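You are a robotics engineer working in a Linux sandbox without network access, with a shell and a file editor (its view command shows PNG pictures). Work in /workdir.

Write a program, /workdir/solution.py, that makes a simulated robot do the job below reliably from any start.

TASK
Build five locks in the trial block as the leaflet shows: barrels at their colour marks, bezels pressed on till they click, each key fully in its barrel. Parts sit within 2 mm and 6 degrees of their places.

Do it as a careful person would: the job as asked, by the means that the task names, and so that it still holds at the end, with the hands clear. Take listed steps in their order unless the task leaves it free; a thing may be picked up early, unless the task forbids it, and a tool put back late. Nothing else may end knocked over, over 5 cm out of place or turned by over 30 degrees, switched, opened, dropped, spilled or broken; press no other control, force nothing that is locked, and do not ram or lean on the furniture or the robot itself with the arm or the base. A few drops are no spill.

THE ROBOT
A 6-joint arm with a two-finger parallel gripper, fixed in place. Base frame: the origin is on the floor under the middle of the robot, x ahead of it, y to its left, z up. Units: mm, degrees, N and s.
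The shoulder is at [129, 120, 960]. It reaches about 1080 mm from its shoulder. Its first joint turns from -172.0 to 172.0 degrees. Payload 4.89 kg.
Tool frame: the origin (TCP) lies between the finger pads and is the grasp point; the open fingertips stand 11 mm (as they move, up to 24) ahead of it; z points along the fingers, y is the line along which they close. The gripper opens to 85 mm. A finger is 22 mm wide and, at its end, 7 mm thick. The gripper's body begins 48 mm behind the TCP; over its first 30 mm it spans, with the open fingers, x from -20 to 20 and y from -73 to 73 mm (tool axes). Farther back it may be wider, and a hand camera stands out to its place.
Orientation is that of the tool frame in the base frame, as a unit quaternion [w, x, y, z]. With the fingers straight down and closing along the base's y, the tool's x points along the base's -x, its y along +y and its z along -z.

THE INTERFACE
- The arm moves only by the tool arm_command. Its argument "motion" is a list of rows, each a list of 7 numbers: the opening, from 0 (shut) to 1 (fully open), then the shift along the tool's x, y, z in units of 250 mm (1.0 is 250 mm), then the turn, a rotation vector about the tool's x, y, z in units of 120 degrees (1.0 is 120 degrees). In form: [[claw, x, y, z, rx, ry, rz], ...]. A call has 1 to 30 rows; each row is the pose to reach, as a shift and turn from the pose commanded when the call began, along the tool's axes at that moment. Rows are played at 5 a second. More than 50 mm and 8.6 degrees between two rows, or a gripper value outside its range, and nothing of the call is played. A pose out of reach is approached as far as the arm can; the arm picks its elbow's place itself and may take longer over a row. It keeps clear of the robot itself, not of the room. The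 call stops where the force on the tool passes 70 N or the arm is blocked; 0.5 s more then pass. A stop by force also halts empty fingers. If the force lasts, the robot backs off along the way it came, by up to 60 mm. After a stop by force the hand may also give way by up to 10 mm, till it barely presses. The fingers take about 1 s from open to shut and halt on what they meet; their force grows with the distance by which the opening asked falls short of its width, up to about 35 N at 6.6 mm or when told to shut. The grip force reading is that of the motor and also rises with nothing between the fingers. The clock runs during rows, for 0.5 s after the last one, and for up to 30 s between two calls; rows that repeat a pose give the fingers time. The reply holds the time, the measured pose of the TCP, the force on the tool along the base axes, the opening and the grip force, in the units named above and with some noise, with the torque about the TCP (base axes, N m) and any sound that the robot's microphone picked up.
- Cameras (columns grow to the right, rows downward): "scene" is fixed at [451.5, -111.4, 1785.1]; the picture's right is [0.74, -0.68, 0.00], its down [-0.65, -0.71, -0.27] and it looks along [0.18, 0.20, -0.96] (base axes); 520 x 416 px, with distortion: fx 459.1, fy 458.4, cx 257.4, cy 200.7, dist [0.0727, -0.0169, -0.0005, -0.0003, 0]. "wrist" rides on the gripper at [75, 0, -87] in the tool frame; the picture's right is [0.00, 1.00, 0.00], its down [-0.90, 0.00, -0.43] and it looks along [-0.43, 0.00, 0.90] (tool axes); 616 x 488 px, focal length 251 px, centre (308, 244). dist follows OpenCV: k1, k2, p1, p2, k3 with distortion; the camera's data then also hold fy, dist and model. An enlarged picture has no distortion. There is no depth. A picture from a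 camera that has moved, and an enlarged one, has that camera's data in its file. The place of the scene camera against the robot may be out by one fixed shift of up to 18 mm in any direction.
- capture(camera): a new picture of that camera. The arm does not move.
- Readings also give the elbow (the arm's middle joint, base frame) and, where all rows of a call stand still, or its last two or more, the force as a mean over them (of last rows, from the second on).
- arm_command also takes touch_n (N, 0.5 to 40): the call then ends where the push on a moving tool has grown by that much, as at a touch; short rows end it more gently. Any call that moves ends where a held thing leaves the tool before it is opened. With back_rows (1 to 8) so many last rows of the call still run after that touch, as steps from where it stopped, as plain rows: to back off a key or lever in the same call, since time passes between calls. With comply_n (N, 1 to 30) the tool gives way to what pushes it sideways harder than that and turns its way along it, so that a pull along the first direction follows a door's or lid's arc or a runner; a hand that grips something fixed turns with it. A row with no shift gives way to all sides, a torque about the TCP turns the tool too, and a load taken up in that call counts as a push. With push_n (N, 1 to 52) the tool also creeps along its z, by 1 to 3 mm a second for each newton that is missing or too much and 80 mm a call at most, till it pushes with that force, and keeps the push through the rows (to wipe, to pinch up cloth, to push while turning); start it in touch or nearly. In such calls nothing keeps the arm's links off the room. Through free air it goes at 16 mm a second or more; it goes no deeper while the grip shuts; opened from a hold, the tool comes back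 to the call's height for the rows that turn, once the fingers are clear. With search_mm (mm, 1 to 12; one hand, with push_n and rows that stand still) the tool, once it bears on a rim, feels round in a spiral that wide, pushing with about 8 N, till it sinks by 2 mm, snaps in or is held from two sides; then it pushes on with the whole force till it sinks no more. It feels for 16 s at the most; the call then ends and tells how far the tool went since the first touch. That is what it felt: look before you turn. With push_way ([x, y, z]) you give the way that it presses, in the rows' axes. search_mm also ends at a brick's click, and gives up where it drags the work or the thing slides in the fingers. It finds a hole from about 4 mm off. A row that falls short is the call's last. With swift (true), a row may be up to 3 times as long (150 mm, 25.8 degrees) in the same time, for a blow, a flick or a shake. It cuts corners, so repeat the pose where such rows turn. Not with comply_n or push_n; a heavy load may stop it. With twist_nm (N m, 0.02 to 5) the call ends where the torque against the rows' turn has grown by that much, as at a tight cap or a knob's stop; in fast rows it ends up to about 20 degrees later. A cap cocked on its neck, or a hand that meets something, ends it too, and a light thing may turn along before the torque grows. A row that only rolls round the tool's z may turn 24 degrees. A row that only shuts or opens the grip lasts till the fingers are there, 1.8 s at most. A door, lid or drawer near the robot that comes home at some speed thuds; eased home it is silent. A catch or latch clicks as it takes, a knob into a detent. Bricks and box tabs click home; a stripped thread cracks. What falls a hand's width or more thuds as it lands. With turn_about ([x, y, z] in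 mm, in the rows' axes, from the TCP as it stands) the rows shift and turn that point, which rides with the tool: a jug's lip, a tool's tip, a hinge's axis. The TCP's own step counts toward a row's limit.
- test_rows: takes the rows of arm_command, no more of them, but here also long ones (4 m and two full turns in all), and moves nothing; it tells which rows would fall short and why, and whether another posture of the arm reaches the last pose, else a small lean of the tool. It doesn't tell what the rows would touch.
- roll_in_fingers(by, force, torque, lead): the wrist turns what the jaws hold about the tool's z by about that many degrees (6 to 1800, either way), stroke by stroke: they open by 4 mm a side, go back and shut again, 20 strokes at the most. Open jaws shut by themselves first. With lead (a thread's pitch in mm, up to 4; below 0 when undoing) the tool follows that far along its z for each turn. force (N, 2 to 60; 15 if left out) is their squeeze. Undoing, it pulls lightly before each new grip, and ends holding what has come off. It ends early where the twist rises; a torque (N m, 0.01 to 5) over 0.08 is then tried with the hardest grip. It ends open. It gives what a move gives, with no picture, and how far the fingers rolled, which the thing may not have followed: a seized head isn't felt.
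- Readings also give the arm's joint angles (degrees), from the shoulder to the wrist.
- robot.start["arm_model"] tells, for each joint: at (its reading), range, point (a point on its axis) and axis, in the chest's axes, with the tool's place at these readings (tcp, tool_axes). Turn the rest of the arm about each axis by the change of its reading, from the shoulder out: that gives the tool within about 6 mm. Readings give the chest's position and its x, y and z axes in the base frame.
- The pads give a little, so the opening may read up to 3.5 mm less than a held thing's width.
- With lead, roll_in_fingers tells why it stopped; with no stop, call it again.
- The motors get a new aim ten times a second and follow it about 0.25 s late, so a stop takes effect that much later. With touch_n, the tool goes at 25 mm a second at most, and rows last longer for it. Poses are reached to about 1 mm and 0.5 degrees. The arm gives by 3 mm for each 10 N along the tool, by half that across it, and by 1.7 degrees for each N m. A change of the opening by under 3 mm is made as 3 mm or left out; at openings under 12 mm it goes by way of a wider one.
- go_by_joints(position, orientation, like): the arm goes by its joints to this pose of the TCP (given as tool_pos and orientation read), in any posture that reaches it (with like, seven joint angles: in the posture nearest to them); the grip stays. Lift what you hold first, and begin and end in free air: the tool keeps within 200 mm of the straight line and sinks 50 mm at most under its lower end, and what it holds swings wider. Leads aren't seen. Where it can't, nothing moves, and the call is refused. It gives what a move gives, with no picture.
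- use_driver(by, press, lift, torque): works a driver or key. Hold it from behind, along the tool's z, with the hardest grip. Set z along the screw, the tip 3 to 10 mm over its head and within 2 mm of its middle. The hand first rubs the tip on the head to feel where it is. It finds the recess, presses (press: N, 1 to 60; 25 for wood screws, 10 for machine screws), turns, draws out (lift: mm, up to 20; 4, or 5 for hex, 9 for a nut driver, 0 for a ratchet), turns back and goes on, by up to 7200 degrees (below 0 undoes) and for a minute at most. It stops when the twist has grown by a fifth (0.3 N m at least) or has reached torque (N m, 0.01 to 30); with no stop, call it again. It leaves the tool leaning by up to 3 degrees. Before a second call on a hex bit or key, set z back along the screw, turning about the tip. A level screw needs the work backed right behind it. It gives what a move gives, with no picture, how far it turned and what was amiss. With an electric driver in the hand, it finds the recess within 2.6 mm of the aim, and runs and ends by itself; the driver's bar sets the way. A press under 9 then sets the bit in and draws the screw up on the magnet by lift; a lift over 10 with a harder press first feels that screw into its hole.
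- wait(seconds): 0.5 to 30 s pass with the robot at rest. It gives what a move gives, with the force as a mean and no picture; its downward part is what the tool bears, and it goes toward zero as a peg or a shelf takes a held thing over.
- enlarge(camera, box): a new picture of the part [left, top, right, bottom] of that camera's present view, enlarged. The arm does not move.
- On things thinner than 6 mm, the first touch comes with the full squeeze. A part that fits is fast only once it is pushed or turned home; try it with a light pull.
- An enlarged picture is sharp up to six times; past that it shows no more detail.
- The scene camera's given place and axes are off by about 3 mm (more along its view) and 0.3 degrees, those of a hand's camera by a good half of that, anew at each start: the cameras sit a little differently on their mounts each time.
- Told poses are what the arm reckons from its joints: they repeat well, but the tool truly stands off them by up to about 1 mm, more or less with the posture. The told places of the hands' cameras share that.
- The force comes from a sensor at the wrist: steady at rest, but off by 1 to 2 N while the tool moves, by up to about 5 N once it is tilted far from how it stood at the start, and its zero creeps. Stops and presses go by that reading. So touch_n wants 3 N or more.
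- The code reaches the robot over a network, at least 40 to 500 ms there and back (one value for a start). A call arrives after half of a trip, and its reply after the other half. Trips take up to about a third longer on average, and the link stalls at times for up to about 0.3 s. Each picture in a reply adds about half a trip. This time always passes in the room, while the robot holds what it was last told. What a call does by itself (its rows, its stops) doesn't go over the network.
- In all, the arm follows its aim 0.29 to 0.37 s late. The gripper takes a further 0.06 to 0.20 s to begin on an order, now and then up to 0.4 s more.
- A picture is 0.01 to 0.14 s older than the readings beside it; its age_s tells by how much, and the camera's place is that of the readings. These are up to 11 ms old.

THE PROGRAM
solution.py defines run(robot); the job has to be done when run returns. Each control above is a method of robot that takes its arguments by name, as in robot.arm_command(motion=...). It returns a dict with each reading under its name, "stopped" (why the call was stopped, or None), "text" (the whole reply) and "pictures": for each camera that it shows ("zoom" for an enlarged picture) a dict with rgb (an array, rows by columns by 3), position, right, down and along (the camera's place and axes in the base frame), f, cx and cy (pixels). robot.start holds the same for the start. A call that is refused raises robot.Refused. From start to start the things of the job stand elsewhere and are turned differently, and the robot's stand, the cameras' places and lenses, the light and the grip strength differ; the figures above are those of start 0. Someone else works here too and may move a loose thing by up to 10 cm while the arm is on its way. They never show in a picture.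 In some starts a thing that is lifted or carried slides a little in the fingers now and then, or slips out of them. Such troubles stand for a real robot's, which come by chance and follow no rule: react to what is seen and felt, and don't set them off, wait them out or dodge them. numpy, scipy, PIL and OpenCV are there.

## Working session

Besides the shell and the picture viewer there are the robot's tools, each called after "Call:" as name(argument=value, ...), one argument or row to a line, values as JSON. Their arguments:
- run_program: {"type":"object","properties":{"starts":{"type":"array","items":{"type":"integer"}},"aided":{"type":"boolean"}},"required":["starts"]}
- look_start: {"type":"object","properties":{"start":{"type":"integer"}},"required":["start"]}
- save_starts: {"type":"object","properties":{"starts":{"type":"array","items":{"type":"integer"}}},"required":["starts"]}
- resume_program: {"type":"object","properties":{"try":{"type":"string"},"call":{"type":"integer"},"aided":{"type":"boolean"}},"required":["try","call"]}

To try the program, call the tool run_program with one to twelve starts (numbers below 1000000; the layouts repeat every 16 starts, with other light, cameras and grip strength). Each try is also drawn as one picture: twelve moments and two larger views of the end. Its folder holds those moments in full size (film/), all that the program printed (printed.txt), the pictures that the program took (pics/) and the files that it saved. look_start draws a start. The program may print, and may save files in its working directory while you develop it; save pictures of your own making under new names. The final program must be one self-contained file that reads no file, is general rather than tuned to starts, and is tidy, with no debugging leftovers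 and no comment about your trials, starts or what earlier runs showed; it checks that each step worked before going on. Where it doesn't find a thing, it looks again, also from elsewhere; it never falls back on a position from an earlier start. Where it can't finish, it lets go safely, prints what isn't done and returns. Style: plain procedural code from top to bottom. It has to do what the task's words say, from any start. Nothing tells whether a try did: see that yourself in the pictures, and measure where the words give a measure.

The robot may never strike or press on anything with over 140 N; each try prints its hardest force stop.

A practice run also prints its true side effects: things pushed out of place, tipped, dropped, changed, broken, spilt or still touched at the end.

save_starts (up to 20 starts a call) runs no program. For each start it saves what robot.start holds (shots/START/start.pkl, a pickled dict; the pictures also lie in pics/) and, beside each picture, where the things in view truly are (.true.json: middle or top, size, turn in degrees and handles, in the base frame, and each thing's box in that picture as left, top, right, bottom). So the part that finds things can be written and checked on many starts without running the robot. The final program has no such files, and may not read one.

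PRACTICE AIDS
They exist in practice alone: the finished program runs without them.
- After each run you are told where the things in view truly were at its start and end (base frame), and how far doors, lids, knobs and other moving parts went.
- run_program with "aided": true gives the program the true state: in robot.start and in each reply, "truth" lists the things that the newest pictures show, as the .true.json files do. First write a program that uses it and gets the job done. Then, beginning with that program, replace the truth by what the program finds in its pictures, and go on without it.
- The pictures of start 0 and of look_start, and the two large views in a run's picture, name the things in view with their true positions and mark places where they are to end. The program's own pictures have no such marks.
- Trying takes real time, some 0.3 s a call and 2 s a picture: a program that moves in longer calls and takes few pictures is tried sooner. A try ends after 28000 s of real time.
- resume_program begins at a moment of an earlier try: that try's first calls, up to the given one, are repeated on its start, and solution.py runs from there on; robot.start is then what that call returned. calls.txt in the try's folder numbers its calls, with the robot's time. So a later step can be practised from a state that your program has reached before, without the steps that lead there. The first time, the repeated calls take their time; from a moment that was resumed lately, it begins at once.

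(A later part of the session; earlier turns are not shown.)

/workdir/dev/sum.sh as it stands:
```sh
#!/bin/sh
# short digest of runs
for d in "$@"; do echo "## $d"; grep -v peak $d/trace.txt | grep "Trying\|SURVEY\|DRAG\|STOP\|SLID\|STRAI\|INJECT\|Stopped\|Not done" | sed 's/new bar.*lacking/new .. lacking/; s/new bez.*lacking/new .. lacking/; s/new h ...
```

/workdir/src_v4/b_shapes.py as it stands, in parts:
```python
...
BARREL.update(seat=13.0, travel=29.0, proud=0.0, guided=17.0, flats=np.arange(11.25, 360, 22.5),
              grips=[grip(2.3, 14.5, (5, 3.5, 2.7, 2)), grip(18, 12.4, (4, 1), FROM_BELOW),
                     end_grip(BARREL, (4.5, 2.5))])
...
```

```bash
cd /workdir && grep -n "grips=\[grip" -A1 src_v3/b_shapes.py; for r in 020 022 028; do echo "## $r"; for d in runs/${r}_*; do echo -n "$d: "; grep -B1 "see_seat barrel" $d/trace.txt | grep -A1 "down insert\|push" | grep see_seat | sed 's/.*turn \[\(.*\)\] tilt.*/\1/' | awk '{printf "%s ", $3}'; echo; done; done; echo; for d in runs/028_*; do grep -A8 "INSPECTED barrel" $d/trace.txt | grep "plan\|target\|down\|push" | cut -c1-120; echo; done | head -150
```

```text
217:               grips=[grip(1.2, 22.9, (5.5, 3.5)), grip(17, 19.1, (4, 1), FROM_BELOW),
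218-                      end_grip(HOUSING, (7, 4))])
--
220:              grips=[grip(2.3, 14.5, (3.5, 2)), grip(18, 12.4, (4, 1), FROM_BELOW),
221-                     end_grip(BARREL, (4.5, 2.5))])
--
223:             grips=[grip(5.3, 27.6, (2.2, 1), span(180, 5)), grip(7.3, 27.6, (2.2, 1), FROM_BELOW)])
224-KEY.update(seat=40.1, travel=29.4, proud=0.0, guided=22.0, flats=(90, 270),
225:           grips=[grip(11, 24.0, (7, 4, 1.8, 0.3), span(120, 5)), end_grip(KEY, (4, 1.8, 0.3))])
## 020
runs/020_start51: 0.6 -0.3 -0.7 0.2 -7.2 
runs/020_start56: 0.5 -0.1 -0.2 0.3 0.6 
runs/020_start58: 0.5 -0.3 0.1 0.2 0.6 
runs/020_start61: -0.2 0.1 -0.8 -0.3 0.5 
runs/020_start62: 0. -0.1 7.7 0.3 -1.5 
runs/020_start63: 0. -0.1 -1.1 0.7 1.4 
## 022
runs/022_start59: -1.2 -0.4 -1.6 -0.3 -1.9 
runs/022_start60: -0.4 -0.8 2. 0.1 0.2 
runs/022_start64: -6.3 -0.3 -0.5 0.1 -0.8 
runs/022_start65: -0.5 3.4 0.5 -1.5 -0.2 
runs/022_start66: 0.4 0.1 -0.8 0. 0.1 
runs/022_start67: 0.7 0.1 -0.6 0. -4.8 
## 028
runs/028_start73: -1.3 -0.3 -2.6 -0.7 0.2 
runs/028_start74: -2.1 0.2 0.4 -0.2 -3.9 
runs/028_start77: -0.4 -0.9 -1.5 -1.5 -2.3 
runs/028_start78: -0.6 -0.1 -1. -0.2 0.1 
runs/028_start80: 5.6 0.3 -0. -3.7 0.5 
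runs/028_start83: 0.2 0.3 -5.9 1.7 10. 

      plan 0.3s cost 1.2 spare 12 w 14 pick tilt 0 yaw 43 put tilt 0 yaw -34 [-0.  -0.  16.9]
      target [ 0.2 -0.3  0. ] short 4.5 tilt 0 yaw -34
      down insert [0.7 0.4 5.4] [-0.7, 0.2, -0.4] 
      plan 0.2s cost 0.9 spare 12 w 14 pick tilt 0 yaw 32 put tilt 0 yaw -11 [-0.  -0.  16.9]
      target [ 0.  -0.1  0. ] short 4.5 tilt 0 yaw -11
      down insert [ 0.1 -0.1  4.2] [-0.9, 0.2, -0.3] 
      plan 1.1s NONE
      plan 0.6s cost 18.7 spare 12 w 14 pick tilt 43 yaw 56 put tilt 45 yaw -15 [ 8.6  0.  19.1]
      target [0. 0. 0.] short 0 tilt 44 yaw -9
      down set_down [ 0.2 -0.7  0.6] [-2.0, 0.5, -0.5] TOUCH
      plan 0.3s cost 1.1 spare 12 w 14 pick tilt 0 yaw -32 put tilt 0 yaw 34 [-0.  -0.  16.9]
      target [ 0.2 -0.1  0. ] short 4.5 tilt 0 yaw 34
      down insert [-0.   0.8  3.9] [-0.9, -0.3, 0.1] 
      plan 0.4s cost 1.1 spare 12 w 14 pick tilt 0 yaw 35 put tilt 0 yaw -34 [-0.  -0.  16.9]
      target [ 0.1 -0.1  0. ] short 4.5 tilt 1 yaw -34
      down insert [0.3 0.1 4.1] [-1.2, -0.3, 0.2] 
      plan 0.4s cost 1.2 spare 12 w 14 pick tilt 0 yaw -46 put tilt 0 yaw 34 [-0.  -0.  16.9]
      target [0.7 0.1 0. ] short 4.5 tilt 0 yaw 34
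      down insert [ 0.3 -0.3  4.7] [-0.3, -0.1, 0.2] 

      plan 0.2s cost 0.8 spare 12 w 14 pick tilt 0 yaw -3 put tilt 0 yaw -11 [-0.  -0.  16.9]
      target [ 0.6 -0.1  0. ] short 4.5 tilt 0 yaw -11
      down insert [-0.4  0.1  4.7] [-0.3, -0.4, -0.1] 
      plan 0.2s cost 0.8 spare 12 w 14 pick tilt 0 yaw -8 put tilt 0 yaw 11 [-0.   0.  16.9]
      target [ 0.3 -0.   0. ] short 4.5 tilt 0 yaw 11
      down insert [0.1 0.3 4.6] [0.0, -0.1, 0.2] 
      plan 0.3s cost 1.0 spare 12 w 14 pick tilt 0 yaw -36 put tilt 0 yaw 11 [-0.   0.  16.9]
      target [ 0.5 -0.   0. ] short 4.5 tilt 0 yaw 11
      down insert [ 0.  -0.4  4.6] [-0.1, -0.6, 0.8] 
      plan 0.3s cost 1.1 spare 12 w 14 pick tilt 0 yaw 29 put tilt 0 yaw -34 [-0.   0.  16.9]
      target [0.4 0.  0. ] short 4.5 tilt 0 yaw -34
      down insert [-0.1  0.1  4.7] [0.2, -0.3, 0.2] 
      plan 0.2s cost 0.8 spare 12 w 14 pick tilt 0 yaw -25 put tilt 0 yaw 11 [-0.   0.  16.9]
      target [ 0.4 -0.   0. ] short 4.5 tilt 1 yaw 11
      down insert [-0.4  0.7  5.1] [-0.2, -0.6, 0.3] 

      plan 0.2s cost 0.9 spare 12 w 14 pick tilt 0 yaw 29 put tilt 0 yaw -11 [-0.  -0.  16.9]
      target [ 0.2 -0.   0. ] short 4.5 tilt 0 yaw -11
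      down insert [-0.8 -0.   4.4] [1.5, -0.4, -0.1] 
      plan 0.2s cost 0.8 spare 12 w 14 pick tilt 0 yaw -2 put tilt 0 yaw -11 [-0.  -0.  16.9]
      target [ 0.5 -0.1  0. ] short 4.5 tilt 0 yaw -11
      down insert [-0.3  0.5  4.3] [1.4, -0.2, 0.6] 
      plan 0.3s cost 0.8 spare 12 w 14 pick tilt 0 yaw 20 put tilt 0 yaw -11 [-0.  -0.  16.9]
      target [0.2 0.  0. ] short 4.5 tilt 1 yaw -11
      down insert [-0.1 -0.1  4.2] [0.7, 0.3, 1.0] 
      plan 0.3s cost 1.2 spare 12 w 14 pick tilt 0 yaw -39 put tilt 0 yaw 34 [-0.  -0.  16.9]
      target [0.6 0.1 0. ] short 4.5 tilt 0 yaw 34
      down insert [-0.3  0.5  5.2] [0.5, -0.8, -0.1] 
      plan 0.3s cost 0.9 spare 12 w 14 pick tilt 0 yaw -37 put tilt 0 yaw 11 [-0.   0.  16.9]
      target [0.6 0.1 0. ] short 4.5 tilt 0 yaw 11
      down insert [ 0.1 -0.   4.5] [0.8, -0.1, -0.1] 

      plan 0.5s cost 2.2 spare 12 w 14 pick tilt 5 yaw 48 put tilt 5 yaw -34 [-0.2 -0.  16.9]
      target [ 0.3 -0.1  0. ] short 4.5 tilt 5 yaw -34
      down insert [0.2 0.5 5. ] [0.0, -0.3, -0.3] 
      plan 0.3s cost 0.9 spare 12 w 14 pick tilt 0 yaw -26 put tilt 0 yaw 11 [-0.   0.  16.9]
      target [0.4 0.  0. ] short 4.5 tilt 2 yaw 11
      down insert [ 0.3 -0.   4.7] [-0.2, -0.1, -0.4] 
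      plan 0.9s cost 5.5 spare 12 w 14 pick tilt 1 yaw 84 put tilt 20 yaw -55 [-0.8  0.  17. ]
      target [ 0.5 -0.1  0. ] short 6 tilt 22 yaw -56
      down insert [ 0.4 -0.2  7.6] [1.7, -2.8, 0.6] 
      push 7  [ 0.5 -0.3  5.4] [0.5, -1.8, 5.7]  
      plan 0.3s cost 0.8 spare 12 w 14 pick tilt 0 yaw -19 put tilt 0 yaw 11 [-0.   0.  16.9]
      target [0.5 0.1 0. ] short 4.5 tilt 0 yaw 11
      down insert [-0.1 -0.3  4.7] [0.2, 0.0, -0.2] 
      plan 0.4s cost 1.2 spare 12 w 14 pick tilt 0 yaw 43 put tilt 0 yaw -34 [-0.  -0.  16.9]
      target [ 0.2 -0.2  0. ] short 4.5 tilt 0 yaw -34
      down insert [ 0.  -0.3  4.6] [0.6, -0.3, 0.2] 

      plan 0.1s NONE
      plan 0.6s NONE
      plan 0.5s NONE
      plan 0.6s NONE
      plan 1.0s cost 21.0 spare 12 w 14 pick tilt 48 yaw 90 put tilt 40 yaw -0 [-8.5  0.  18.9]
      plan 0.1s cost 4.9 spare 12 w 12 pick tilt 3 yaw -4 put tilt 2 yaw -90 [18.   0.  20.2]
      plan 1.2s cost 19.8 spare 12 w 14 pick tilt 48 yaw 46 put tilt 35 yaw 82 [-8.3  0.  18.8]
      target [-0.1  0.4  0. ] short 9 tilt 36 yaw 82
      down insert [0.3 0.2 9.1] [-0.3, 0.4, 0.5] 
      plan 0.9s cost 1.1 spare 12 w 14 pick tilt 0 yaw 40 put tilt 0 yaw -34 [-0.  -0.  16.9]
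      target [-0.5 -0.2  0. ] short 6 tilt 0 yaw -34
      down insert [ 0.5 -0.1  6.5] [-0.3, 0.1, 0.0] 
      plan 0.5s cost 1.2 spare 12 w 14 pick tilt 0 yaw -44 put tilt 0 yaw 34 [-0.  -0.  16.9]
      target [0.3 0.2 0. ] short 4.5 tilt 0 yaw 34
      down insert [ 0.4 -0.4  4.1] [-0.7, -0.1, 0.0] 
      plan 0.3s cost 0.8 spare 12 w 14 pick tilt 0 yaw -6 put tilt 0 yaw -11 [-0.  -0.  16.9]
      target [-0.1  0.2  0. ] short 4.5 tilt 0 yaw -11
      down insert [ 0.1 -0.1  4.5] [-0.6, -0.1, 0.1] 
      plan 0.3s cost 0.8 spare 12 w 14 pick tilt 0 yaw -20 put tilt 0 yaw 11 [-0.   0.  16.9]
      target [0.3 0.  0. ] short 4.5 tilt 0 yaw 11
      down insert [ 0.  -0.7  5.2] [-0.8, 0.0, 0.3] 

      plan 0.2s cost 1.0 spare 12 w 14 pick tilt 0 yaw 31 put tilt 0 yaw -11 [-0.  -0.  16.9]
      target [ 0.3 -0.   0. ] short 4.5 tilt 1 yaw -11
      down insert [-0.1 -0.1  4.6] [0.0, -0.4, -0.3] 
      plan 0.6s cost 1.1 spare 12 w 14 pick tilt 0 yaw 39 put tilt 0 yaw -34 [-0.  -0.  16.9]
      target [ 0.5 -0.3  0. ] short 6 tilt 0 yaw -34
      down insert [ 0.1 -0.4  5.8] [-0.3, -0.9, -0.1] 
      plan 0.3s cost 0.8 spare 12 w 14 pick tilt 0 yaw -13 put tilt 0 yaw 11 [-0.   0.  16.9]
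      target [0.7 0.2 0. ] short 4.5 tilt 0 yaw 11
      down insert [-0.4 -0.1 25. ] [-0.4, -0.4, -0.5] TOUCH
      push 7  [-0.2 -0.1  4.1] [-6.7, 0.0, 10.6]  
      plan 0.2s cost 0.8 spare 12 w 14 pick tilt 0 yaw 1 put tilt 0 yaw 11 [-0.   0.  16.9]
      target [0.1 0.2 0. ] short 4.5 tilt 0 yaw 11
      down insert [0.3 0.  5.6] [-0.4, -0.1, 0.2] 
      plan 0.1s NONE
      plan 0.5s NONE
      plan 0.4s NONE
      plan 0.4s NONE
      plan 0.9s cost 21.0 spare 12 w 14 pick tilt 48 yaw 90 put tilt 40 yaw -0 [-8.5  0.  18.9]
      plan 0.1s cost 7.8 spare 12 w 12 pick tilt 2 yaw 9 put tilt 2 yaw -90 [18.   0.  23.2]
      plan 1.4s cost 20.6 spare 12 w 14 pick tilt 46 yaw 90 put tilt 40 yaw 14 [-8.5  0.  18.9]
      target [0.2 0.2 0. ] short 12 tilt 39 yaw 14
      down insert [-0.   0.1 12.3] [-4.3, -2.1, 3.1] 
```

```bash
cd /workdir && sed -i 's/grip(2.3, 14.5, (5, 3.5, 2.7, 2))/grip(2.3, 14.5, (3.5, 2.7, 2))/' src/b_shapes.py && dev/sum.sh runs/028_start{80,77,74} runs/027_* | grep -v "met something\|STRAI" | cut -c1-200; cat src/d_marks.py src/e_search.py
```

```text
## runs/028_start80
  83 SURVEY 21 views 58s gone new .. lacking []
Trying again: the fingers did not close on the part
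 285 SURVEY 6 views 2s gone new lacking []
 324 #26  held housing [655.  351.9 787.1] d [-0.  -0.   0.1] turn [0.3 0.3 9.5] tilt 87.7 yaw 0.8 score 0.72 open 17.6 SLID
 368 #31  held housing [758.9 339.4 797.9] d [ 3.2 -0.  -1.3] turn [ 0.  12.6  0. ] tilt 12.5 yaw 0.1 score 0.63 open 21.2 SLID
Trying again: a housing sits too askew in the fingers
Trying again: the fingers did not close on the part
 497 SURVEY 6 views 7s gone barw0.44/87[584. 124. 746.] new .. lacking []
 595 SURVEY 6 views 4s gone new lacking ['barrel']
1226 #131 held key [815.9  -4.2 864.3] d [ 0.3 -0.1  0. ] turn [ 2.1 -0.6  0. ] tilt 2.0 yaw -89.8 score 0.63 open 24.4 SLID
## runs/028_start77
  65 SURVEY 18 views 51s gone new .. lacking []
 236 #23  held housing [714.8 300.8 785.2] d [ 0.  -1.  -2.8] turn [ 0.5 -0.8 -0. ] tilt 88.7 yaw 2.2 score 0.47 open 17.7 SLID
Trying again: the fingers did not close on the part
 612 SURVEY 6 views 3s gone bezg0.77[ 772. -461.  745.] new .. lacking []
## runs/028_start74
  66 SURVEY 20 views 48s gone new .. lacking []
 159 #13  held housing [913.3  -8.7 819.6] d [0.3 0.8 0.5] turn [-0.1  0.7  0. ] tilt 0.8 yaw 89.8 score 0.77 open 20.8 SLID
 240 #24  held housing [714.1 401.2 786.6] d [-0.1 -0.9  0.1] turn [  0.1   5.  -55.8] tilt 93.1 yaw -7.6 score 0.37 open 21.2 SLID
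Trying again: a bezel is no longer where it was
 602 SURVEY 6 views 3s gone new .. lacking []
## runs/027_start116
 663 SURVEY 6 views 11s gone new .. lacking []
 678 DRAG [-4.4 79.1 24.7] ('tip', array([-4.4, 85.1, 26.7]), 'tilt 0 yaw -0', 'way', array([-38.,   0.,   0.]))
 731 SURVEY 6 views 4s gone new .. lacking []
 812 #11  held key [ 814.8 -272.   865.8] d [0.6 0.1 1.4] turn [-0.3  0.2  0.4] tilt 0.7 yaw -89.5 score 0.72 open 24.8 SLID
 845 #17  held key [ 816.1 -216.3  863.7] d [ 1.2  0.1 -0.9] turn [ 0.5 -1.2 -0.5] tilt 1.4 yaw 89.4 score 0.56 open 24.4 SLID
 913 #28  held key [ 814.3 -105.3  863.7] d [-1.1 -0.  -1.6] turn [ 0.4  0.5 -0.7] tilt 0.3 yaw 88.9 score 0.70 open 24.0 SLID

# ---------------------------------------------------------------- the block

def hue_and_strength(rgb):
    """Hue in degrees, saturation (0 to 1) and value of an image."""
    return np.moveaxis(cv2.cvtColor(rgb.astype(np.float32), cv2.COLOR_RGB2HSV), -1, 0)


def colour_patches(view, colour):
    """Middles and areas of solid patches of this colour that lie on a dark ground."""
    hue, strength, value = hue_and_strength(view["rgb"])
    coloured = (np.abs(wrapped(hue - HUES[colour])) < 17) & (strength > 0.42)
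    patches = []
    for darkest in (60, 140):
        _, labels, stats, middles = cv2.connectedComponentsWithStats(np.uint8(coloured & (value > darkest)))
        for k in np.flatnonzero(stats[1:, 4] > 25) + 1:
            patch = np.uint8(labels == k)
            rim = cv2.dilate(patch, np.ones((7, 7))) > cv2.dilate(patch, np.ones((3, 3)))
            sides = np.array(cv2.minAreaRect(np.argwhere(patch).astype(np.float32))[1]) + 1
            known = any(np.linalg.norm(middles[k] - middle) < 2 for middle, _ in patches)
            if (not known and stats[k, 4] > 0.68 * sides.prod()
                    and np.median(value[rim]) < 0.7 * np.median(value[patch > 0])):
                patches.append((middles[k], stats[k, 4]))
    return sorted(patches, key=lambda p: -p[1])[:9]


def find_marks(view):
    """The block's rough frame (middle socket, on the table, x away from the robot) and its colours."""
    patches = [colour_patches(view, colour) for colour in HUES]
    best = None
    for row in itertools.product(*patches):
        areas = np.array([area for _, area in row])
        pixels = np.array([middle for middle, _ in row])
        spots = on_level(view, pixels, view["at"][2] - 1)[:, :2]
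        way = np.linalg.svd(spots - spots.mean(0))[2][0]
        way *= np.sign(way[1])
        along = (spots - spots.mean(0)) @ way
        slots = np.round((along - along.min()) / max(np.diff(np.sort(along)).min(), 1e-6))
        if areas.max() > 2.5 * areas.min() or slots.max() > 4 or len(set(slots)) < 4:
            continue
        pitch, first = np.polyfit(slots, along, 1)
        stray = spots - spots.mean(0) - np.outer(first + pitch * slots, way)
        if np.abs(stray).max() < 0.12 * pitch and (best is None or pitch > best[0]):
            best = pitch, pixels, slots, np.append(way, 0)
    if best is None:
        return None
    pitch, pixels, slots, way = best
    spots = on_level(view, pixels, view["at"][2] - PITCH / pitch)
    first = (spots - PITCH * np.outer(slots, way)).mean(0)
    free = np.array([k for k in range(int(slots.max()) - 4, 5) if k not in slots])
    shown = sample(view["rgb"], project(view, first + PITCH * np.outer(free, way))[None])[0]
    slots = np.append(slots, free[shown.min(1).argmax()])
    ahead = np.cross(way, Z)
    middle = first + PITCH * (slots.min() + 2) * way + MARK_AHEAD * ahead - PLATE_TOP * Z
    return frame(np.column_stack([ahead, way, Z]), middle), [COLOURS[k] for k in np.argsort(slots)]


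# ---------------------------------------------------------------- the trays and the ground

MAP_X, MAP_Y = np.arange(-420, 300, 2.0), np.arange(-720, 720, 2.0)   # in the block's frame


def top_view(job, views, height, images):
    """The mean of the views' images, place by place, on a level over the table."""
    spots = apply(job["block"], lattice(MAP_X, MAP_Y, [height])).reshape(len(MAP_X), len(MAP_Y), 3)
    total, count = np.zeros(spots.shape[:2]), np.zeros(spots.shape[:2])
    for view, image in zip(views, images):
        pixels = project(view, spots)
        total += in_picture(view, pixels) * sample(np.float32(image), pixels)[..., 0]
        count += in_picture(view, pixels)
    return np.where(count > 0, total / np.maximum(count, 1), np.nan)


def best_patches(job, levels, inner, outer, yaws, count):
    """Poses at which a box on the map stands out most from its rim, as (contrast, pose)."""
    spots, contrasts, best = lattice(span(300, 2), span(300, 2), [0]), [], []
    for yaw in yaws:
        within, near = ((np.abs(spots @ turn(yaw * Z)[:3, :3] - middle) <= half).all(1) for middle, half in (inner, outer))
        kernel = within / within.sum() - (near & ~within) / (near & ~within).sum()
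        contrasts.append(cv2.filter2D(np.float32(np.nan_to_num(levels)), -1, np.float32(kernel).reshape(301, 301),
                                      borderType=cv2.BORDER_CONSTANT))
    contrasts = np.array(contrasts)
    for _ in range(count):
        k, i, j = np.unravel_index(contrasts.argmax(), contrasts.shape)
        best.append((contrasts.max(), job["block"] @ shift((MAP_X[i], MAP_Y[j], 0)) @ turn(yaws[k] * Z)))
        contrasts[:, max(i - 50, 0):i + 50, max(j - 50, 0):j + 50] = 0
    return best


def find_leaflet(job, view):
    """The leaflet's pose, from its light lower edge behind the block."""
    light = top_view(job, [view], 0, [np.log(view["rgb"][..., 0] + 20.0)])
    light[MAP_X < 28] = np.nan
    light = np.clip(light - np.nanmedian(light[MAP_X < 150]), 0, 0.6)
    contrast, pose = best_patches(job, light, box(0, 40, -215, 215, -1, 1), box(-16, 40, -245, 245, -1, 1),
                                  span(45, 3), 1)[0]
    return pose @ shift(-4 * X) @ LEAFLET_LEAN if contrast > 0.08 else None


def find_trays(job, views):
    """The two wooden trays, as (shape, pose)."""
    warmth = top_view(job, views, 8, [np.log((v["rgb"][..., 0] + 5.0) / (v["rgb"][..., 2] + 5.0)) for v in views])
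    warmth = np.clip(warmth - np.nanpercentile(warmth, 20), 0, 0.6)
    trays = []
    for _, rough in best_patches(job, warmth, box(-60, 60, -125, 125, -1, 1), box(-74, 74, -139, 139, -1, 1),
                                 span(90, 3), 2):
        near = views_of(views, rough[:3, 3], margin=-150)
        rough = fit(near, stepped([TRAY_FLOOR]), rough, (6, 5, 4, 3, 2, 1.5), (20, 20, 0.3, 0.01, 0.01, 9))
        options = [(form, rough @ turn(yaw * Z)) for form in (HOLED_TRAY, KEY_TRAY) for yaw in (0, 180)]
        scores = [match(near, form, pose, grain=0.7)[0] * len(form["edges"]) ** 0.5 for form, pose in options]
        form, pose = options[int(np.argmax(scores))]
        if match(near, form, pose, grain=0.7)[0] > 0.3:
            trays.append((form, pose))
    return trays


def ground_map(job):
    """Heights of the fixtures and the built-in parts over the table, a little shrunk at their edges."""
    spots = apply(job["block"], lattice(MAP_X, MAP_Y, [0]))
    heights = np.zeros(len(spots))
    for form, pose in job["fixtures"]:
        x, y, _ = apply(inverse(pose), spots).T
        for middle, half in form["boxes"]:
            within = (np.abs(x - middle[0]) < half[0] - 2) & (np.abs(y - middle[1]) < half[1] - 2)
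            heights[within] = np.maximum(heights[within], middle[2] + half[2])
        for hole_x, hole_y, r, _ in form["holes"]:
            heights[np.hypot(x - hole_x, y - hole_y) < r + 2.5] = 8
    fixed = [(13, pose) for pose in job["sockets"]]
    fixed += [(p["form"]["radius"] - 2, p["pose"]) for p in job["parts"] if p["place"] is not None and p["form"] is not KEY]
    for r, pose in fixed:
        within = np.hypot(*(spots - pose[:3, 3])[:, :2].T) < r
        heights[within] = np.maximum(heights[within], pose[2, 3] - job["block"][2, 3])
    return heights.reshape(len(MAP_X), len(MAP_Y))


def map_cell(job, points):
    x, y, _ = np.moveaxis(apply(inverse(job["block"]), points), -1, 0)
    return (np.clip(np.round((x - MAP_X[0]) / 2), 0, len(MAP_X) - 1).astype(int),
            np.clip(np.round((y - MAP_Y[0]) / 2), 0, len(MAP_Y) - 1).astype(int))


def resting(job, form, pose, offsets):
    """The offsets, raised so that the shape rests on the ground, and whether it would stay so."""
    points = apply(pose, form["hull"])
    over = points[:, 2] - job["block"][2, 3] - job["ground"][map_cell(job, points + offsets[:, None])]
    touching = over < over.min(1, keepdims=True) + 2
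    lever = (points - middle_of(form, pose)) @ unit(pose[:3, 2] * (1, 1, 0))
    steady = (touching & (lever > -1)).any(1) & (touching & (lever < 1)).any(1)
    return offsets - np.outer(over.min(1), Z), steady


# ---------------------------------------------------------------- the loose parts

def views_of(views, point, margin=0):
    return [view for view in views if in_picture(view, project(view, point), margin)]


def middle_of(form, pose):
    return apply(pose, (0, 0, -form["length"] / 2))


def colour_of(views, form, pose, others=()):
    """The colour's name, "grey" for bare metal, or None for any other."""
    shown, normals = [], form["skin"][:, 6:9]
    for view in views:
        sight = apply(inverse(pose), view["at"])
        front = form["skin"][normals @ normals[(normals @ sight).argmax()] > 0.5]
        pixels = project(view, apply(pose, seen_edges(view, dict(form, edges=front), pose, others)[0]))
        if in_picture(view, pixels).any():
            shown.append(sample(view["rgb"], pixels[in_picture(view, pixels)][None])[0])
    if not shown:
        return None
    hue, strength, value = hue_and_strength(np.median(np.vstack(shown), axis=0)[None, None]).ravel()
    if form in (HOUSING, BEZEL):
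        return "grey" if strength < 0.55 else None
    if strength < 0.27:
        even = all(np.percentile(rgb.max(1), 25) > 0.6 * np.median(rgb.max(1)) for rgb in shown)
        return "white" if value > 80 and even else None
    name = min(HUES, key=lambda colour: abs(wrapped(hue - HUES[colour])))
    return None if name == "yellow" and hue < 39 and strength < 0.6 else name


def attitudes(form, odd):
    """The ways in which a part may be turned: upright, or (odd) leaning, lying and upside down."""
    if form is KEY:
        return [turn(yaw * Z) @ turn(tilt * X) @ turn(roll * Z) for yaw in range(0, 360, 12)
                for tilt, roll in ((88, 0), (72, 0), (106, 0), (88, 90), (95, 35), (95, -35))]
    if form is BEZEL:
        tilts, stride = (0, 15, 25, 36, 90, 160, 180) if odd else (0, 24), 18 if odd else 12
    elif odd:
        tilts, stride = (0, 15, 30, 50, 70, 87, 105, 180), 12
    else:
        return [turn(yaw * Z) for yaw in (0, 45, 90, 135)]
    counts = [max(1, int(360 / stride * np.sin(np.radians(tilt)))) for tilt in tilts]
    return [turn(360 * k / count * Z) @ turn(tilt * Y) for tilt, count in zip(tilts, counts) for k in range(count)]


def unexplained_map(job, views, known):
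    """Where on the table the pictures show crooked edges that belong to nothing known."""
    images = []
    for view in views:
        scale = np.linalg.norm(view["at"] - on_level(view, np.array(view["rgb"].shape[1::-1]) / 2,
                                                     job["block"][2, 3])) / view["f"]
        field = cv2.resize(edge_field(view, max(1, int(round(0.5 / scale))), 0), view["rgb"].shape[1::-1])
        covered = np.zeros(field.shape[:2], np.uint8)
        for form, pose in known:
            pixels = np.int32(project(view, apply(pose, form["edges"][:, :3])))
            if "holes" in form:
                feet = np.int32(project(view, apply(pose, form["edges"][:, :3] - 7 * Z)))
                cv2.polylines(covered, np.stack([pixels, feet], 1), False, 1, int(4.5 / scale))
            else:
                cv2.fillConvexPoly(covered, cv2.convexHull(pixels), 1)
                cv2.polylines(covered, [cv2.convexHull(pixels)], True, 1, int(5 / scale))
        field[(covered > 0) | (np.linalg.norm(field, axis=2) < 0.45)] = 0
        amount = cv2.GaussianBlur(np.linalg.norm(field, axis=2), (0, 0), 6 / scale)
        images.append(amount - np.linalg.norm(cv2.GaussianBlur(field, (0, 0), 6 / scale), axis=2))
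    return np.nan_to_num(top_view(job, views, 12, images))


def best_spin(views, form, pose, spins=np.arange(0, 180, 7.5), **options):
    """The pose turned about the part's own axis so that its grooves or slot match best."""
    if form not in (HOUSING, BARREL):
        return pose
    rows = form["edges"]
    marks = dict(form, edges=rows[(rows[:, 6:9] == rows[:, 9:12]).all(1)])
    options.setdefault("grain", 0.4)
    poses = [pose @ turn(spin * Z) for spin in spins]
    return max(poses, key=lambda p: match(views, marks, p, **options)[0])


def seen_through(views, form, pose, others):
    """How well the pictures show those edges of other things that a part at this pose would hide."""
    total, count = 0.0, 0
    for view, (other, place) in itertools.product(views, others):
        points = apply(place, other["edges"][:, :3])
        near = np.linalg.norm(points - pose[:3, 3], axis=1) < 70
        rays = points[near, None] + SIGHT_STEPS[:, None] * unit(view["at"] - points[near])[:, None]
        hidden = dict(other, edges=other["edges"][near][(distance(form, pose, rays) < -0.5).any(1)])
        share = len(seen_edges(view, hidden, place, others)[0])
        total, count = total + share * match([view], hidden, place, others=others)[0], count + share
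    return total / max(count, 40 * len(views))


def refined(job, views, form, pose, leeway, but=()):
    """A part that is roughly at this pose, fitted to the views: its form, pose, colour and score."""
    others = [thing for thing in things(job, but)[1:] if distance(*thing, middle_of(form, pose)) < 45]
    fine = min(mm_per_pixel(view, pose[:3, 3]) for view in views) < 0.3
    start = pose
    pose = best_spin(views, form, fit(views, form, pose, (2, 1.5, 1.2), leeway, others), others=others)
    pose = fit(views, form, pose, (1.2, 0.9, 0.7, 0.5, 0.35)[:5 if fine else 3], leeway, others,
               frame(pose[:3, :3], start[:3, 3]))
    score = match(views, form, pose, grain=0.3 if fine else 0.5, least=min(len(views) - 0.2, 1.3), others=others)[0]
    colour = colour_of(views, form, pose, others)
    if score > 0.25:
        behind = [thing for thing in others if thing[0] is not HOLED_TRAY]
        score *= np.interp(seen_through(views, form, pose, behind), (0.35, 0.65), (1, 0.3))
    if form in (HOUSING, BEZEL) and any(distance(*thing, apply(pose, form["hull"])).min() < -2.5
                                        for thing in others if thing[0]["name"]):
        score *= 0.5    # it would be sunk into another thing
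    return dict(form=form, pose=pose, colour=colour, score=score * (1 if colour else 0.5), place=None)


def located(job, views, form, poses, offsets, leeway, but=()):
    """The part that fits best near these poses, each shifted by the offsets."""
    others = things(job, but)[1:]
    scores = np.array([match(views, form, pose, offsets, grain=0.45, others=others, most=250) for pose in poses])
    k, n = np.unravel_index(scores.argmax(), scores.shape)
    return refined(job, views, form, shift(offsets[n]) @ poses[k], leeway, but)


def wiggled(job, views, part):
    """A part that leans on something, fitted anew from the attitudes round its own."""
    form, middle = part["form"], shift(-part["form"]["length"] / 2 * Z)
    poses = [part["pose"] @ middle @ turn(swing) @ turn(spin * Z) @ inverse(middle)
             for swing in lattice(span(22, 11), span(22, 11), [0]) for spin in range(0, 180, 15 if form is KEY else 90)]
    return located(job, views, form, poses, lattice(span(6, 1), span(6, 1), span(6, 2)), (2, 2, 2, 6, 6, 6))


def best_of(parts):
    return max(filter(None, parts), key=lambda part: part["score"], default=None)


def explain(job, views, point, forms, odd):
    """The part that fits best round a point on the table."""
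    views = sorted(views_of(views, point, -20), key=lambda view: np.abs(
        project(view, point) - np.array(view["rgb"].shape[1::-1]) / 2).max())[:3]
    parts = []
    for form in forms if views else ():
        offsets, guesses = lattice(*[span(24 if form is KEY else 13.5, 1.5)] * 2, [0]), []
        for attitude in attitudes(form, odd):
            pose = shift(point) @ attitude @ shift(form["length"] / 2 * Z)
            rests, steady = resting(job, form, pose, offsets)
            scores = match(views, form, pose, rests, grain=0.6, blur=0.8, most=130, least=1.3) * (0.7 + 0.3 * steady)
            guesses.append((scores.max(), shift(rests[scores.argmax()]) @ pose))
        for _, pose in sorted(guesses, key=lambda guess: -guess[0])[:5 if odd else 2 if form is BEZEL else 1]:
            leeway = (3, 3, 1, 0.5, 0.5, 30) if pose[2, 2] > 0.999 else (3, 3, 1.5, 8, 8, 30)
            parts.append(refined(job, views, form, pose, leeway))
            parts[-1]["score"] *= 0.75 + 0.25 * resting(job, form, parts[-1]["pose"], np.zeros((1, 3)))[1][0]
    return best_of(part for part in parts if not any(overlap(part, other) for other in job["parts"]))


def overlap(a, b):
    depth = distance(a["form"], a["pose"], apply(b["pose"], b["form"]["edges"][::4, :3])).min()
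    return depth < -2.5 or np.linalg.norm(middle_of(a["form"], a["pose"]) - middle_of(b["form"], b["pose"])) < 11


def is_lacking(job, form, colour):
    known = [part["colour"] for part in job["parts"] if part["form"] is form]
    return known.count(colour) < (5 if colour == "grey" else 1)


def lacking(job):
    """The forms of which not all five are known."""
    return [form for form in PARTS
            if any(is_lacking(job, form, colour) for colour in (COLOURS if form in (BARREL, KEY) else ["grey"]))]


def forget(job, part):
    job["parts"] = [p for p in job["parts"] if p is not part]


def search(job, views):
    """Adds the parts that the views show to the known ones: first the upright, then any others."""
    for odd, least in ((False, 0.2), (True, 0.2), (False, 0.08), (True, 0.08)):
        busy = unexplained_map(job, views, things(job)) if lacking(job) else np.zeros((1, 1))
        while busy.max() > least and lacking(job):
            i, j = np.unravel_index(busy.argmax(), busy.shape)
            point = apply(job["block"], (MAP_X[i], MAP_Y[j], 12))
            part = explain(job, views, point, lacking(job) if odd else PARTS[:3], odd)
            doubtful = (any(np.linalg.norm((point - spot)[:2]) < 20 for spot in job["ghosts"])
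                        or part and not is_lacking(job, part["form"], part["colour"]))
            if part and part["colour"] and part["score"] > (0.5 if doubtful else 0.3 if odd else 0.45):
                job["parts"].append(part)
                i, j = map_cell(job, apply(part["pose"], part["form"]["edges"][::5, :3]))
                busy[max(i.min() - 4, 0):i.max() + 5, max(j.min() - 4, 0):j.max() + 5] = 0
            i, j = map_cell(job, point)
            busy[max(i - 8, 0):i + 9, max(j - 8, 0):j + 9] = 0


def find_riddle(job, views):
    """A point on or at a fixture where the views show something that fits no part, or None."""
    busy = unexplained_map(job, views, things(job)) * (ndimage.maximum_filter(job["ground"], 15) > 0)
    i, j = np.unravel_index(busy.argmax(), busy.shape)
    return apply(job["block"], (MAP_X[i], MAP_Y[j], job["ground"][i, j] + 2)) if busy.max() > 0.2 else None
```

```bash
cd /workdir && cat src/f_setup.py; sed -n 1,45p runs/028_start80/trace.txt | cut -c1-200
```

```text
# ---------------------------------------------------------------- getting to know the table

def begin(robot):
    """The state of the job: the robot, and what is known of the table."""
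    start = robot.start
    job = dict(robot=robot, grip=FULL_OPENING, camera_at=CAMERA_AT, fixtures=[], sockets=[], parts=[], held=None,
               ghosts=[], missed=[], clicked=set(), surveys=0, vain=0, drags=0, riddle=None,
               base=np.add(start["chest position"], start["arm_model"]["point"][0]))
    note(job, start)
    job["aim"] = job["tool"]
    return job


def whole_view(job):
    return wrist_view(job, job["robot"].capture(camera="wrist")["pictures"]["wrist"])


def find_block(job):
    """Finds the block roughly, and the leaflet behind it."""
    found = find_marks(view_of(job["robot"].start["pictures"]["scene"]))
    for side in (0, -250, 250):
        if found is None:
            move(job, hand_down(job["base"] + (520, side, 150)))
            scene = job["robot"].capture(camera="scene")["pictures"]["scene"]
            found = find_marks(whole_view(job)) or find_marks(view_of(scene))
    if found is None:
        raise Trouble("the block is not seen")
    job["block"] = found[0]
    job["leaflet"] = LEAFLET, job["block"] @ shift(40 * X) @ LEAFLET_LEAN
    for away, lean in ((380, 10), (340, 20), (420, 15)):
        tool = viewpoint(job, job["block"][:3, 3], away, lean)
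        if tool is not None:
            travel(job, tool)
        view = whole_view(job)
        found = find_marks(view)
        if found is not None:
            break
    else:
        raise Trouble("the colour marks are not seen from close by")
    job["block"], job["colours"] = found
    leaflet = find_leaflet(job, view)
    job["leaflet"] = LEAFLET, job["block"] @ shift(40 * X) @ LEAFLET_LEAN if leaflet is None else leaflet


def measure_block(job):
    """Fits the sockets at both ends of the block."""
    job["grip"], ends = FULL_OPENING, []
    for y in (-2 * PITCH, 2 * PITCH):
        pose = job["block"] @ shift((0, y, SOCKET_TOP))
        views = views_from(job, pose[:3, 3], 175, 75)
        offsets = lattice(span(14, 0.7), span(14, 0.7), span(10, 5))
        pose = shift(offsets[match(views, SOCKET, pose, offsets, grain=0.5, most=200).argmax()]) @ pose
        pose = fit(views, SOCKET, pose, (1, 0.6, 0.4, 0.3, 0.2, 0.2), SHIFT_ONLY)
        if match(views, SOCKET, pose)[0] < 0.35:
            raise Trouble("the sockets are not where the marks show them")
        ends.append(pose[:3, 3])
    job["block"] = shift(np.mean(ends, axis=0) - SOCKET_TOP * Z) @ turn((heading(ends[1] - ends[0]) - 90) * Z)
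    job["sockets"] = [job["block"] @ shift((0, y, SOCKET_TOP)) for y in span(2 * PITCH, PITCH)]
    job["fixtures"] = [(PLATE, job["block"])]


def survey_views(job, rows, columns):
    """Pictures of the table, on a grid of places in the block's frame."""
    job["grip"], views = FULL_OPENING, []
    for k, x in enumerate(rows):
        for y in columns[::(-1) ** k]:
            point = apply(job["block"], (x, y, 0))
            if distance(*job["leaflet"], point + 30 * Z) > 0:
                views += views_from(job, point, 275, 320)
    return views


def find_racked_keys(job, views):
    """Looks closely at each slot of the key tray that is in the views and not known to hold a key."""
    for (tray, pose), y in itertools.product(job["fixtures"], span(100, 50)):
        slot = dict(form=KEY, pose=pose @ shift((KEY_ROW[0], y, KEY_ROW[1])) @ turn(90 * Z))
        if (tray is KEY_TRAY and KEY in lacking(job) and views_of(views, slot["pose"][:3, 3], margin=-200)
                and not any(overlap(slot, part) for part in job["parts"])):
            close = views_from(job, slot["pose"][:3, 3], 200, 120, (20,))
            offsets = lattice(span(4, 0.5), span(4, 0.5), [0])
            key = located(job, close, KEY, [slot["pose"]], offsets, (1, 1, 0.5, 2, 2, 2)) if close else None
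            if key and key["colour"] and key["score"] > 0.3:
                job["parts"].append(key)


def update_parts(job, views):
    """Drops the loose parts that the views no longer show, and adds those that are new in them."""
    for part in job["parts"]:
        form, pose = part["form"], part["pose"]
        near = views_of(views, middle_of(form, pose), margin=25)
        if near and part["place"] is None and not (form is KEY and is_upright(pose)):
            offsets = lattice(span(1.5, 0.5), span(1.5, 0.5), [0])
            seen = located(job, near, form, [pose], offsets, (1.5, 1.5, 0.5, 1, 1, 5), [part])
            if seen["score"] < (0.35 if is_upright(pose) else 0.25) or seen["colour"] != part["colour"]:
                forget(job, part)
    job["ground"] = ground_map(job)
    search(job, views)
    job["riddle"] = find_riddle(job, views) if lacking(job) else None


def survey(job):
    """Looks over the whole table, each time from other places, and lists the trays and loose parts anew."""
    x, y = ((0, 0), (-35, 50), (35, -50))[job["surveys"] % 3]
    job["surveys"], known = job["surveys"] + 1, len(job["parts"])
    views = survey_views(job, x + np.array([-195, -50, 95]), y + span(450, 150))
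    job["fixtures"] = [(PLATE, job["block"]), *find_trays(job, views)]
    find_racked_keys(job, views)
    update_parts(job, views)
    job["vain"] = 0 if len(job["parts"]) > known or job["riddle"] is not None else job["vain"] + 1


def look_around(job, point):
    """Looks anew at the table round a point."""
    x, y, _ = apply(inverse(job["block"]), point)
    views = survey_views(job, np.clip(x, -140, 40) + np.array([-70, 70]), y + span(100, 100))
    find_racked_keys(job, views)
    update_parts(job, views)
      peak [571. 128. 752.] ('barrel', 'white', 0.37, 87)
      peak [725. -64. 752.] ('housing', 'grey', 0.4, 89)
  83 SURVEY 21 views 58s gone new bezg0.54[606. -58. 745.] bezg0.62[ 661. -199.  753.] bezg0.66[ 671. -323.  753.] bezg0.67[ 591. -237.  745.] bezg0.62[ 564. -310.  745.] houg0.77[599. 248. 753.] barr
  83 == housing 0
 115 #1   INSPECTED housing [709.4 -85.1 764.8] d [ 0.1  0.5 -0.5] turn [ 0.1 -0.1 -0.3] tilt 0.5 yaw 75.1 score 0.77 grey
      plan 0.0s cost 0.8 spare 12 w 23 pick tilt 1 yaw 8 put tilt 0 yaw 22 [-5.   0.  17.2]
 118 #2   pick housing [709.5 -85.  764.7] d [ 0.   0.  -0.1] turn [ 0.  -0.1  0. ] tilt 0.5 yaw 75.1 score 0.77 grey
      shut 20.8
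 127 #3   held housing [ 815.  -172.   818.4] d [ 0.1 -0.   0.3] turn [ 0.1  0.  -0. ] tilt 0.1 yaw 89.8 score 0.68 open 20.8 
      target [-0.2  0.2  0. ] short 0 tilt 0 yaw 22
      down insert [0.6 0.5 0.7] [0.1, -0.3, 0.8] TOUCH
 140 #4   see_seat housing [ 815.7 -171.9  782.6] d [ 0.7  0.4 -0.8] turn [-0.3 -0.2  0.7] tilt 0.4 yaw -89.4 score 0.83 grey
 140 == housing 1
 147 #6   INSPECTED housing [753.4 166.2 764.6] d [-0.4  0.2 -0.1] turn [-0.   0.2 -0.4] tilt 0.3 yaw 24.7 score 0.73 grey
      plan 0.1s cost 0.3 spare 12 w 23 pick tilt 0 yaw -43 put tilt 0 yaw 22 [-0.   0.  17.2]
 151 #7   pick housing [753.3 166.1 764.7] d [-0.  -0.1  0.1] turn [ 0.   0.2 -0.1] tilt 0.5 yaw 24.6 score 0.74 grey
      shut 20.8
 162 #8   held housing [ 815.2 -117.   817.6] d [-0.  -0.1  0. ] turn [ 0.4  0.1 -0. ] tilt 0.4 yaw 89.9 score 0.71 open 20.8 
      target [0.2 0.1 0. ] short 0 tilt 0 yaw 22
      down insert [-0.1 -0.1  0.5] [0.2, -0.4, 0.2] TOUCH
 174 #9   see_seat housing [ 815.8 -116.6  783. ] d [ 0.8 -0.3 -0.4] turn [-0.4 -0.4 -0.1] tilt 0.6 yaw 89.8 score 0.86 grey
 174 == housing 2
 178 #11  INSPECTED housing [551.3 123.6 764.3] d [-0.1  0.1 -0. ] turn [ 0.  -0.1 -0.5] tilt 0.3 yaw -27.1 score 0.80 grey
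      plan 0.1s cost 0.3 spare 12 w 23 pick tilt 0 yaw 40 put tilt 0 yaw -23 [-0.  -0.  17.2]
 181 #12  pick housing [551.7 124.2 764.3] d [ 0.4  0.6 -0. ] turn [ 0.  -0.1  0. ] tilt 0.2 yaw -27.1 score 0.65 grey
      shut 20.8
 192 #13  held housing [814.6 -60.9 818.4] d [-0.1 -0.   0. ] turn [ 0.7 -0.3  0. ] tilt 0.5 yaw 89.9 score 0.71 open 20.8 
      target [-0.1 -0.2  0. ] short 0 tilt 1 yaw -23
      down insert [0.1 0.1 0. ] [0.4, -0.1, 0.2] 
 204 #14  see_seat housing [815.3 -60.5 783.2] d [ 0.3 -0.2 -0.3] turn [-0.1  0.   0. ] tilt 0.1 yaw 90.0 score 0.82 grey
 204 == housing 3
 211 #16  INSPECTED housing [598.4 248.3 765.1] d [-0.7  0.8 -0.1] turn [ 0.1 -0.2 -0.4] tilt 0.2 yaw -58.1 score 0.67 grey
      plan 0.0s cost 0.1 spare 12 w 23 pick tilt 0 yaw 9 put tilt 0 yaw -23 [-0.  -0.  17.2]
 213 #17  pick housing [598.5 248.2 765.1] d [ 0.1 -0.1 -0. ] turn [ 0.1 -0.1  0. ] tilt 0.4 yaw -58.1 score 0.69 grey
      shut 20.8
 225 #18  held housing [815.3  -4.8 818.3] d [ 0.1 -0.1  0.2] turn [ 0.5 -0.   0. ] tilt 0.3 yaw -89.9 score 0.74 open 20.8 
      target [-0.2  0.2  0. ] short 0 tilt 0 yaw -23
      down insert [ 0.  -0.1  0.8] [-0.8, 0.4, 3.9] 
 237 #19  see_seat housing [815.8  -4.5 782.6] d [ 0.7 -0.2 -0.8] turn [0.3 0.  0.2] tilt 0.3 yaw -89.9 score 0.78 grey
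 237 == housing 4
 242 #21  INSPECTED housing [725.1 -67.7 750.9] d [-0.2 -0.  -0.1] turn [-2.4  0.1  0. ] tilt 86.8 yaw 9.3 score 0.44 grey
      plan 1.3s NONE
      plan 0.9s NONE
      plan 1.1s NONE
      plan 0.9s cost 17.6 spare 12 w 23 pick tilt 48 yaw 90 put tilt 40 yaw -0 [-5.8  0.  17.5]
```

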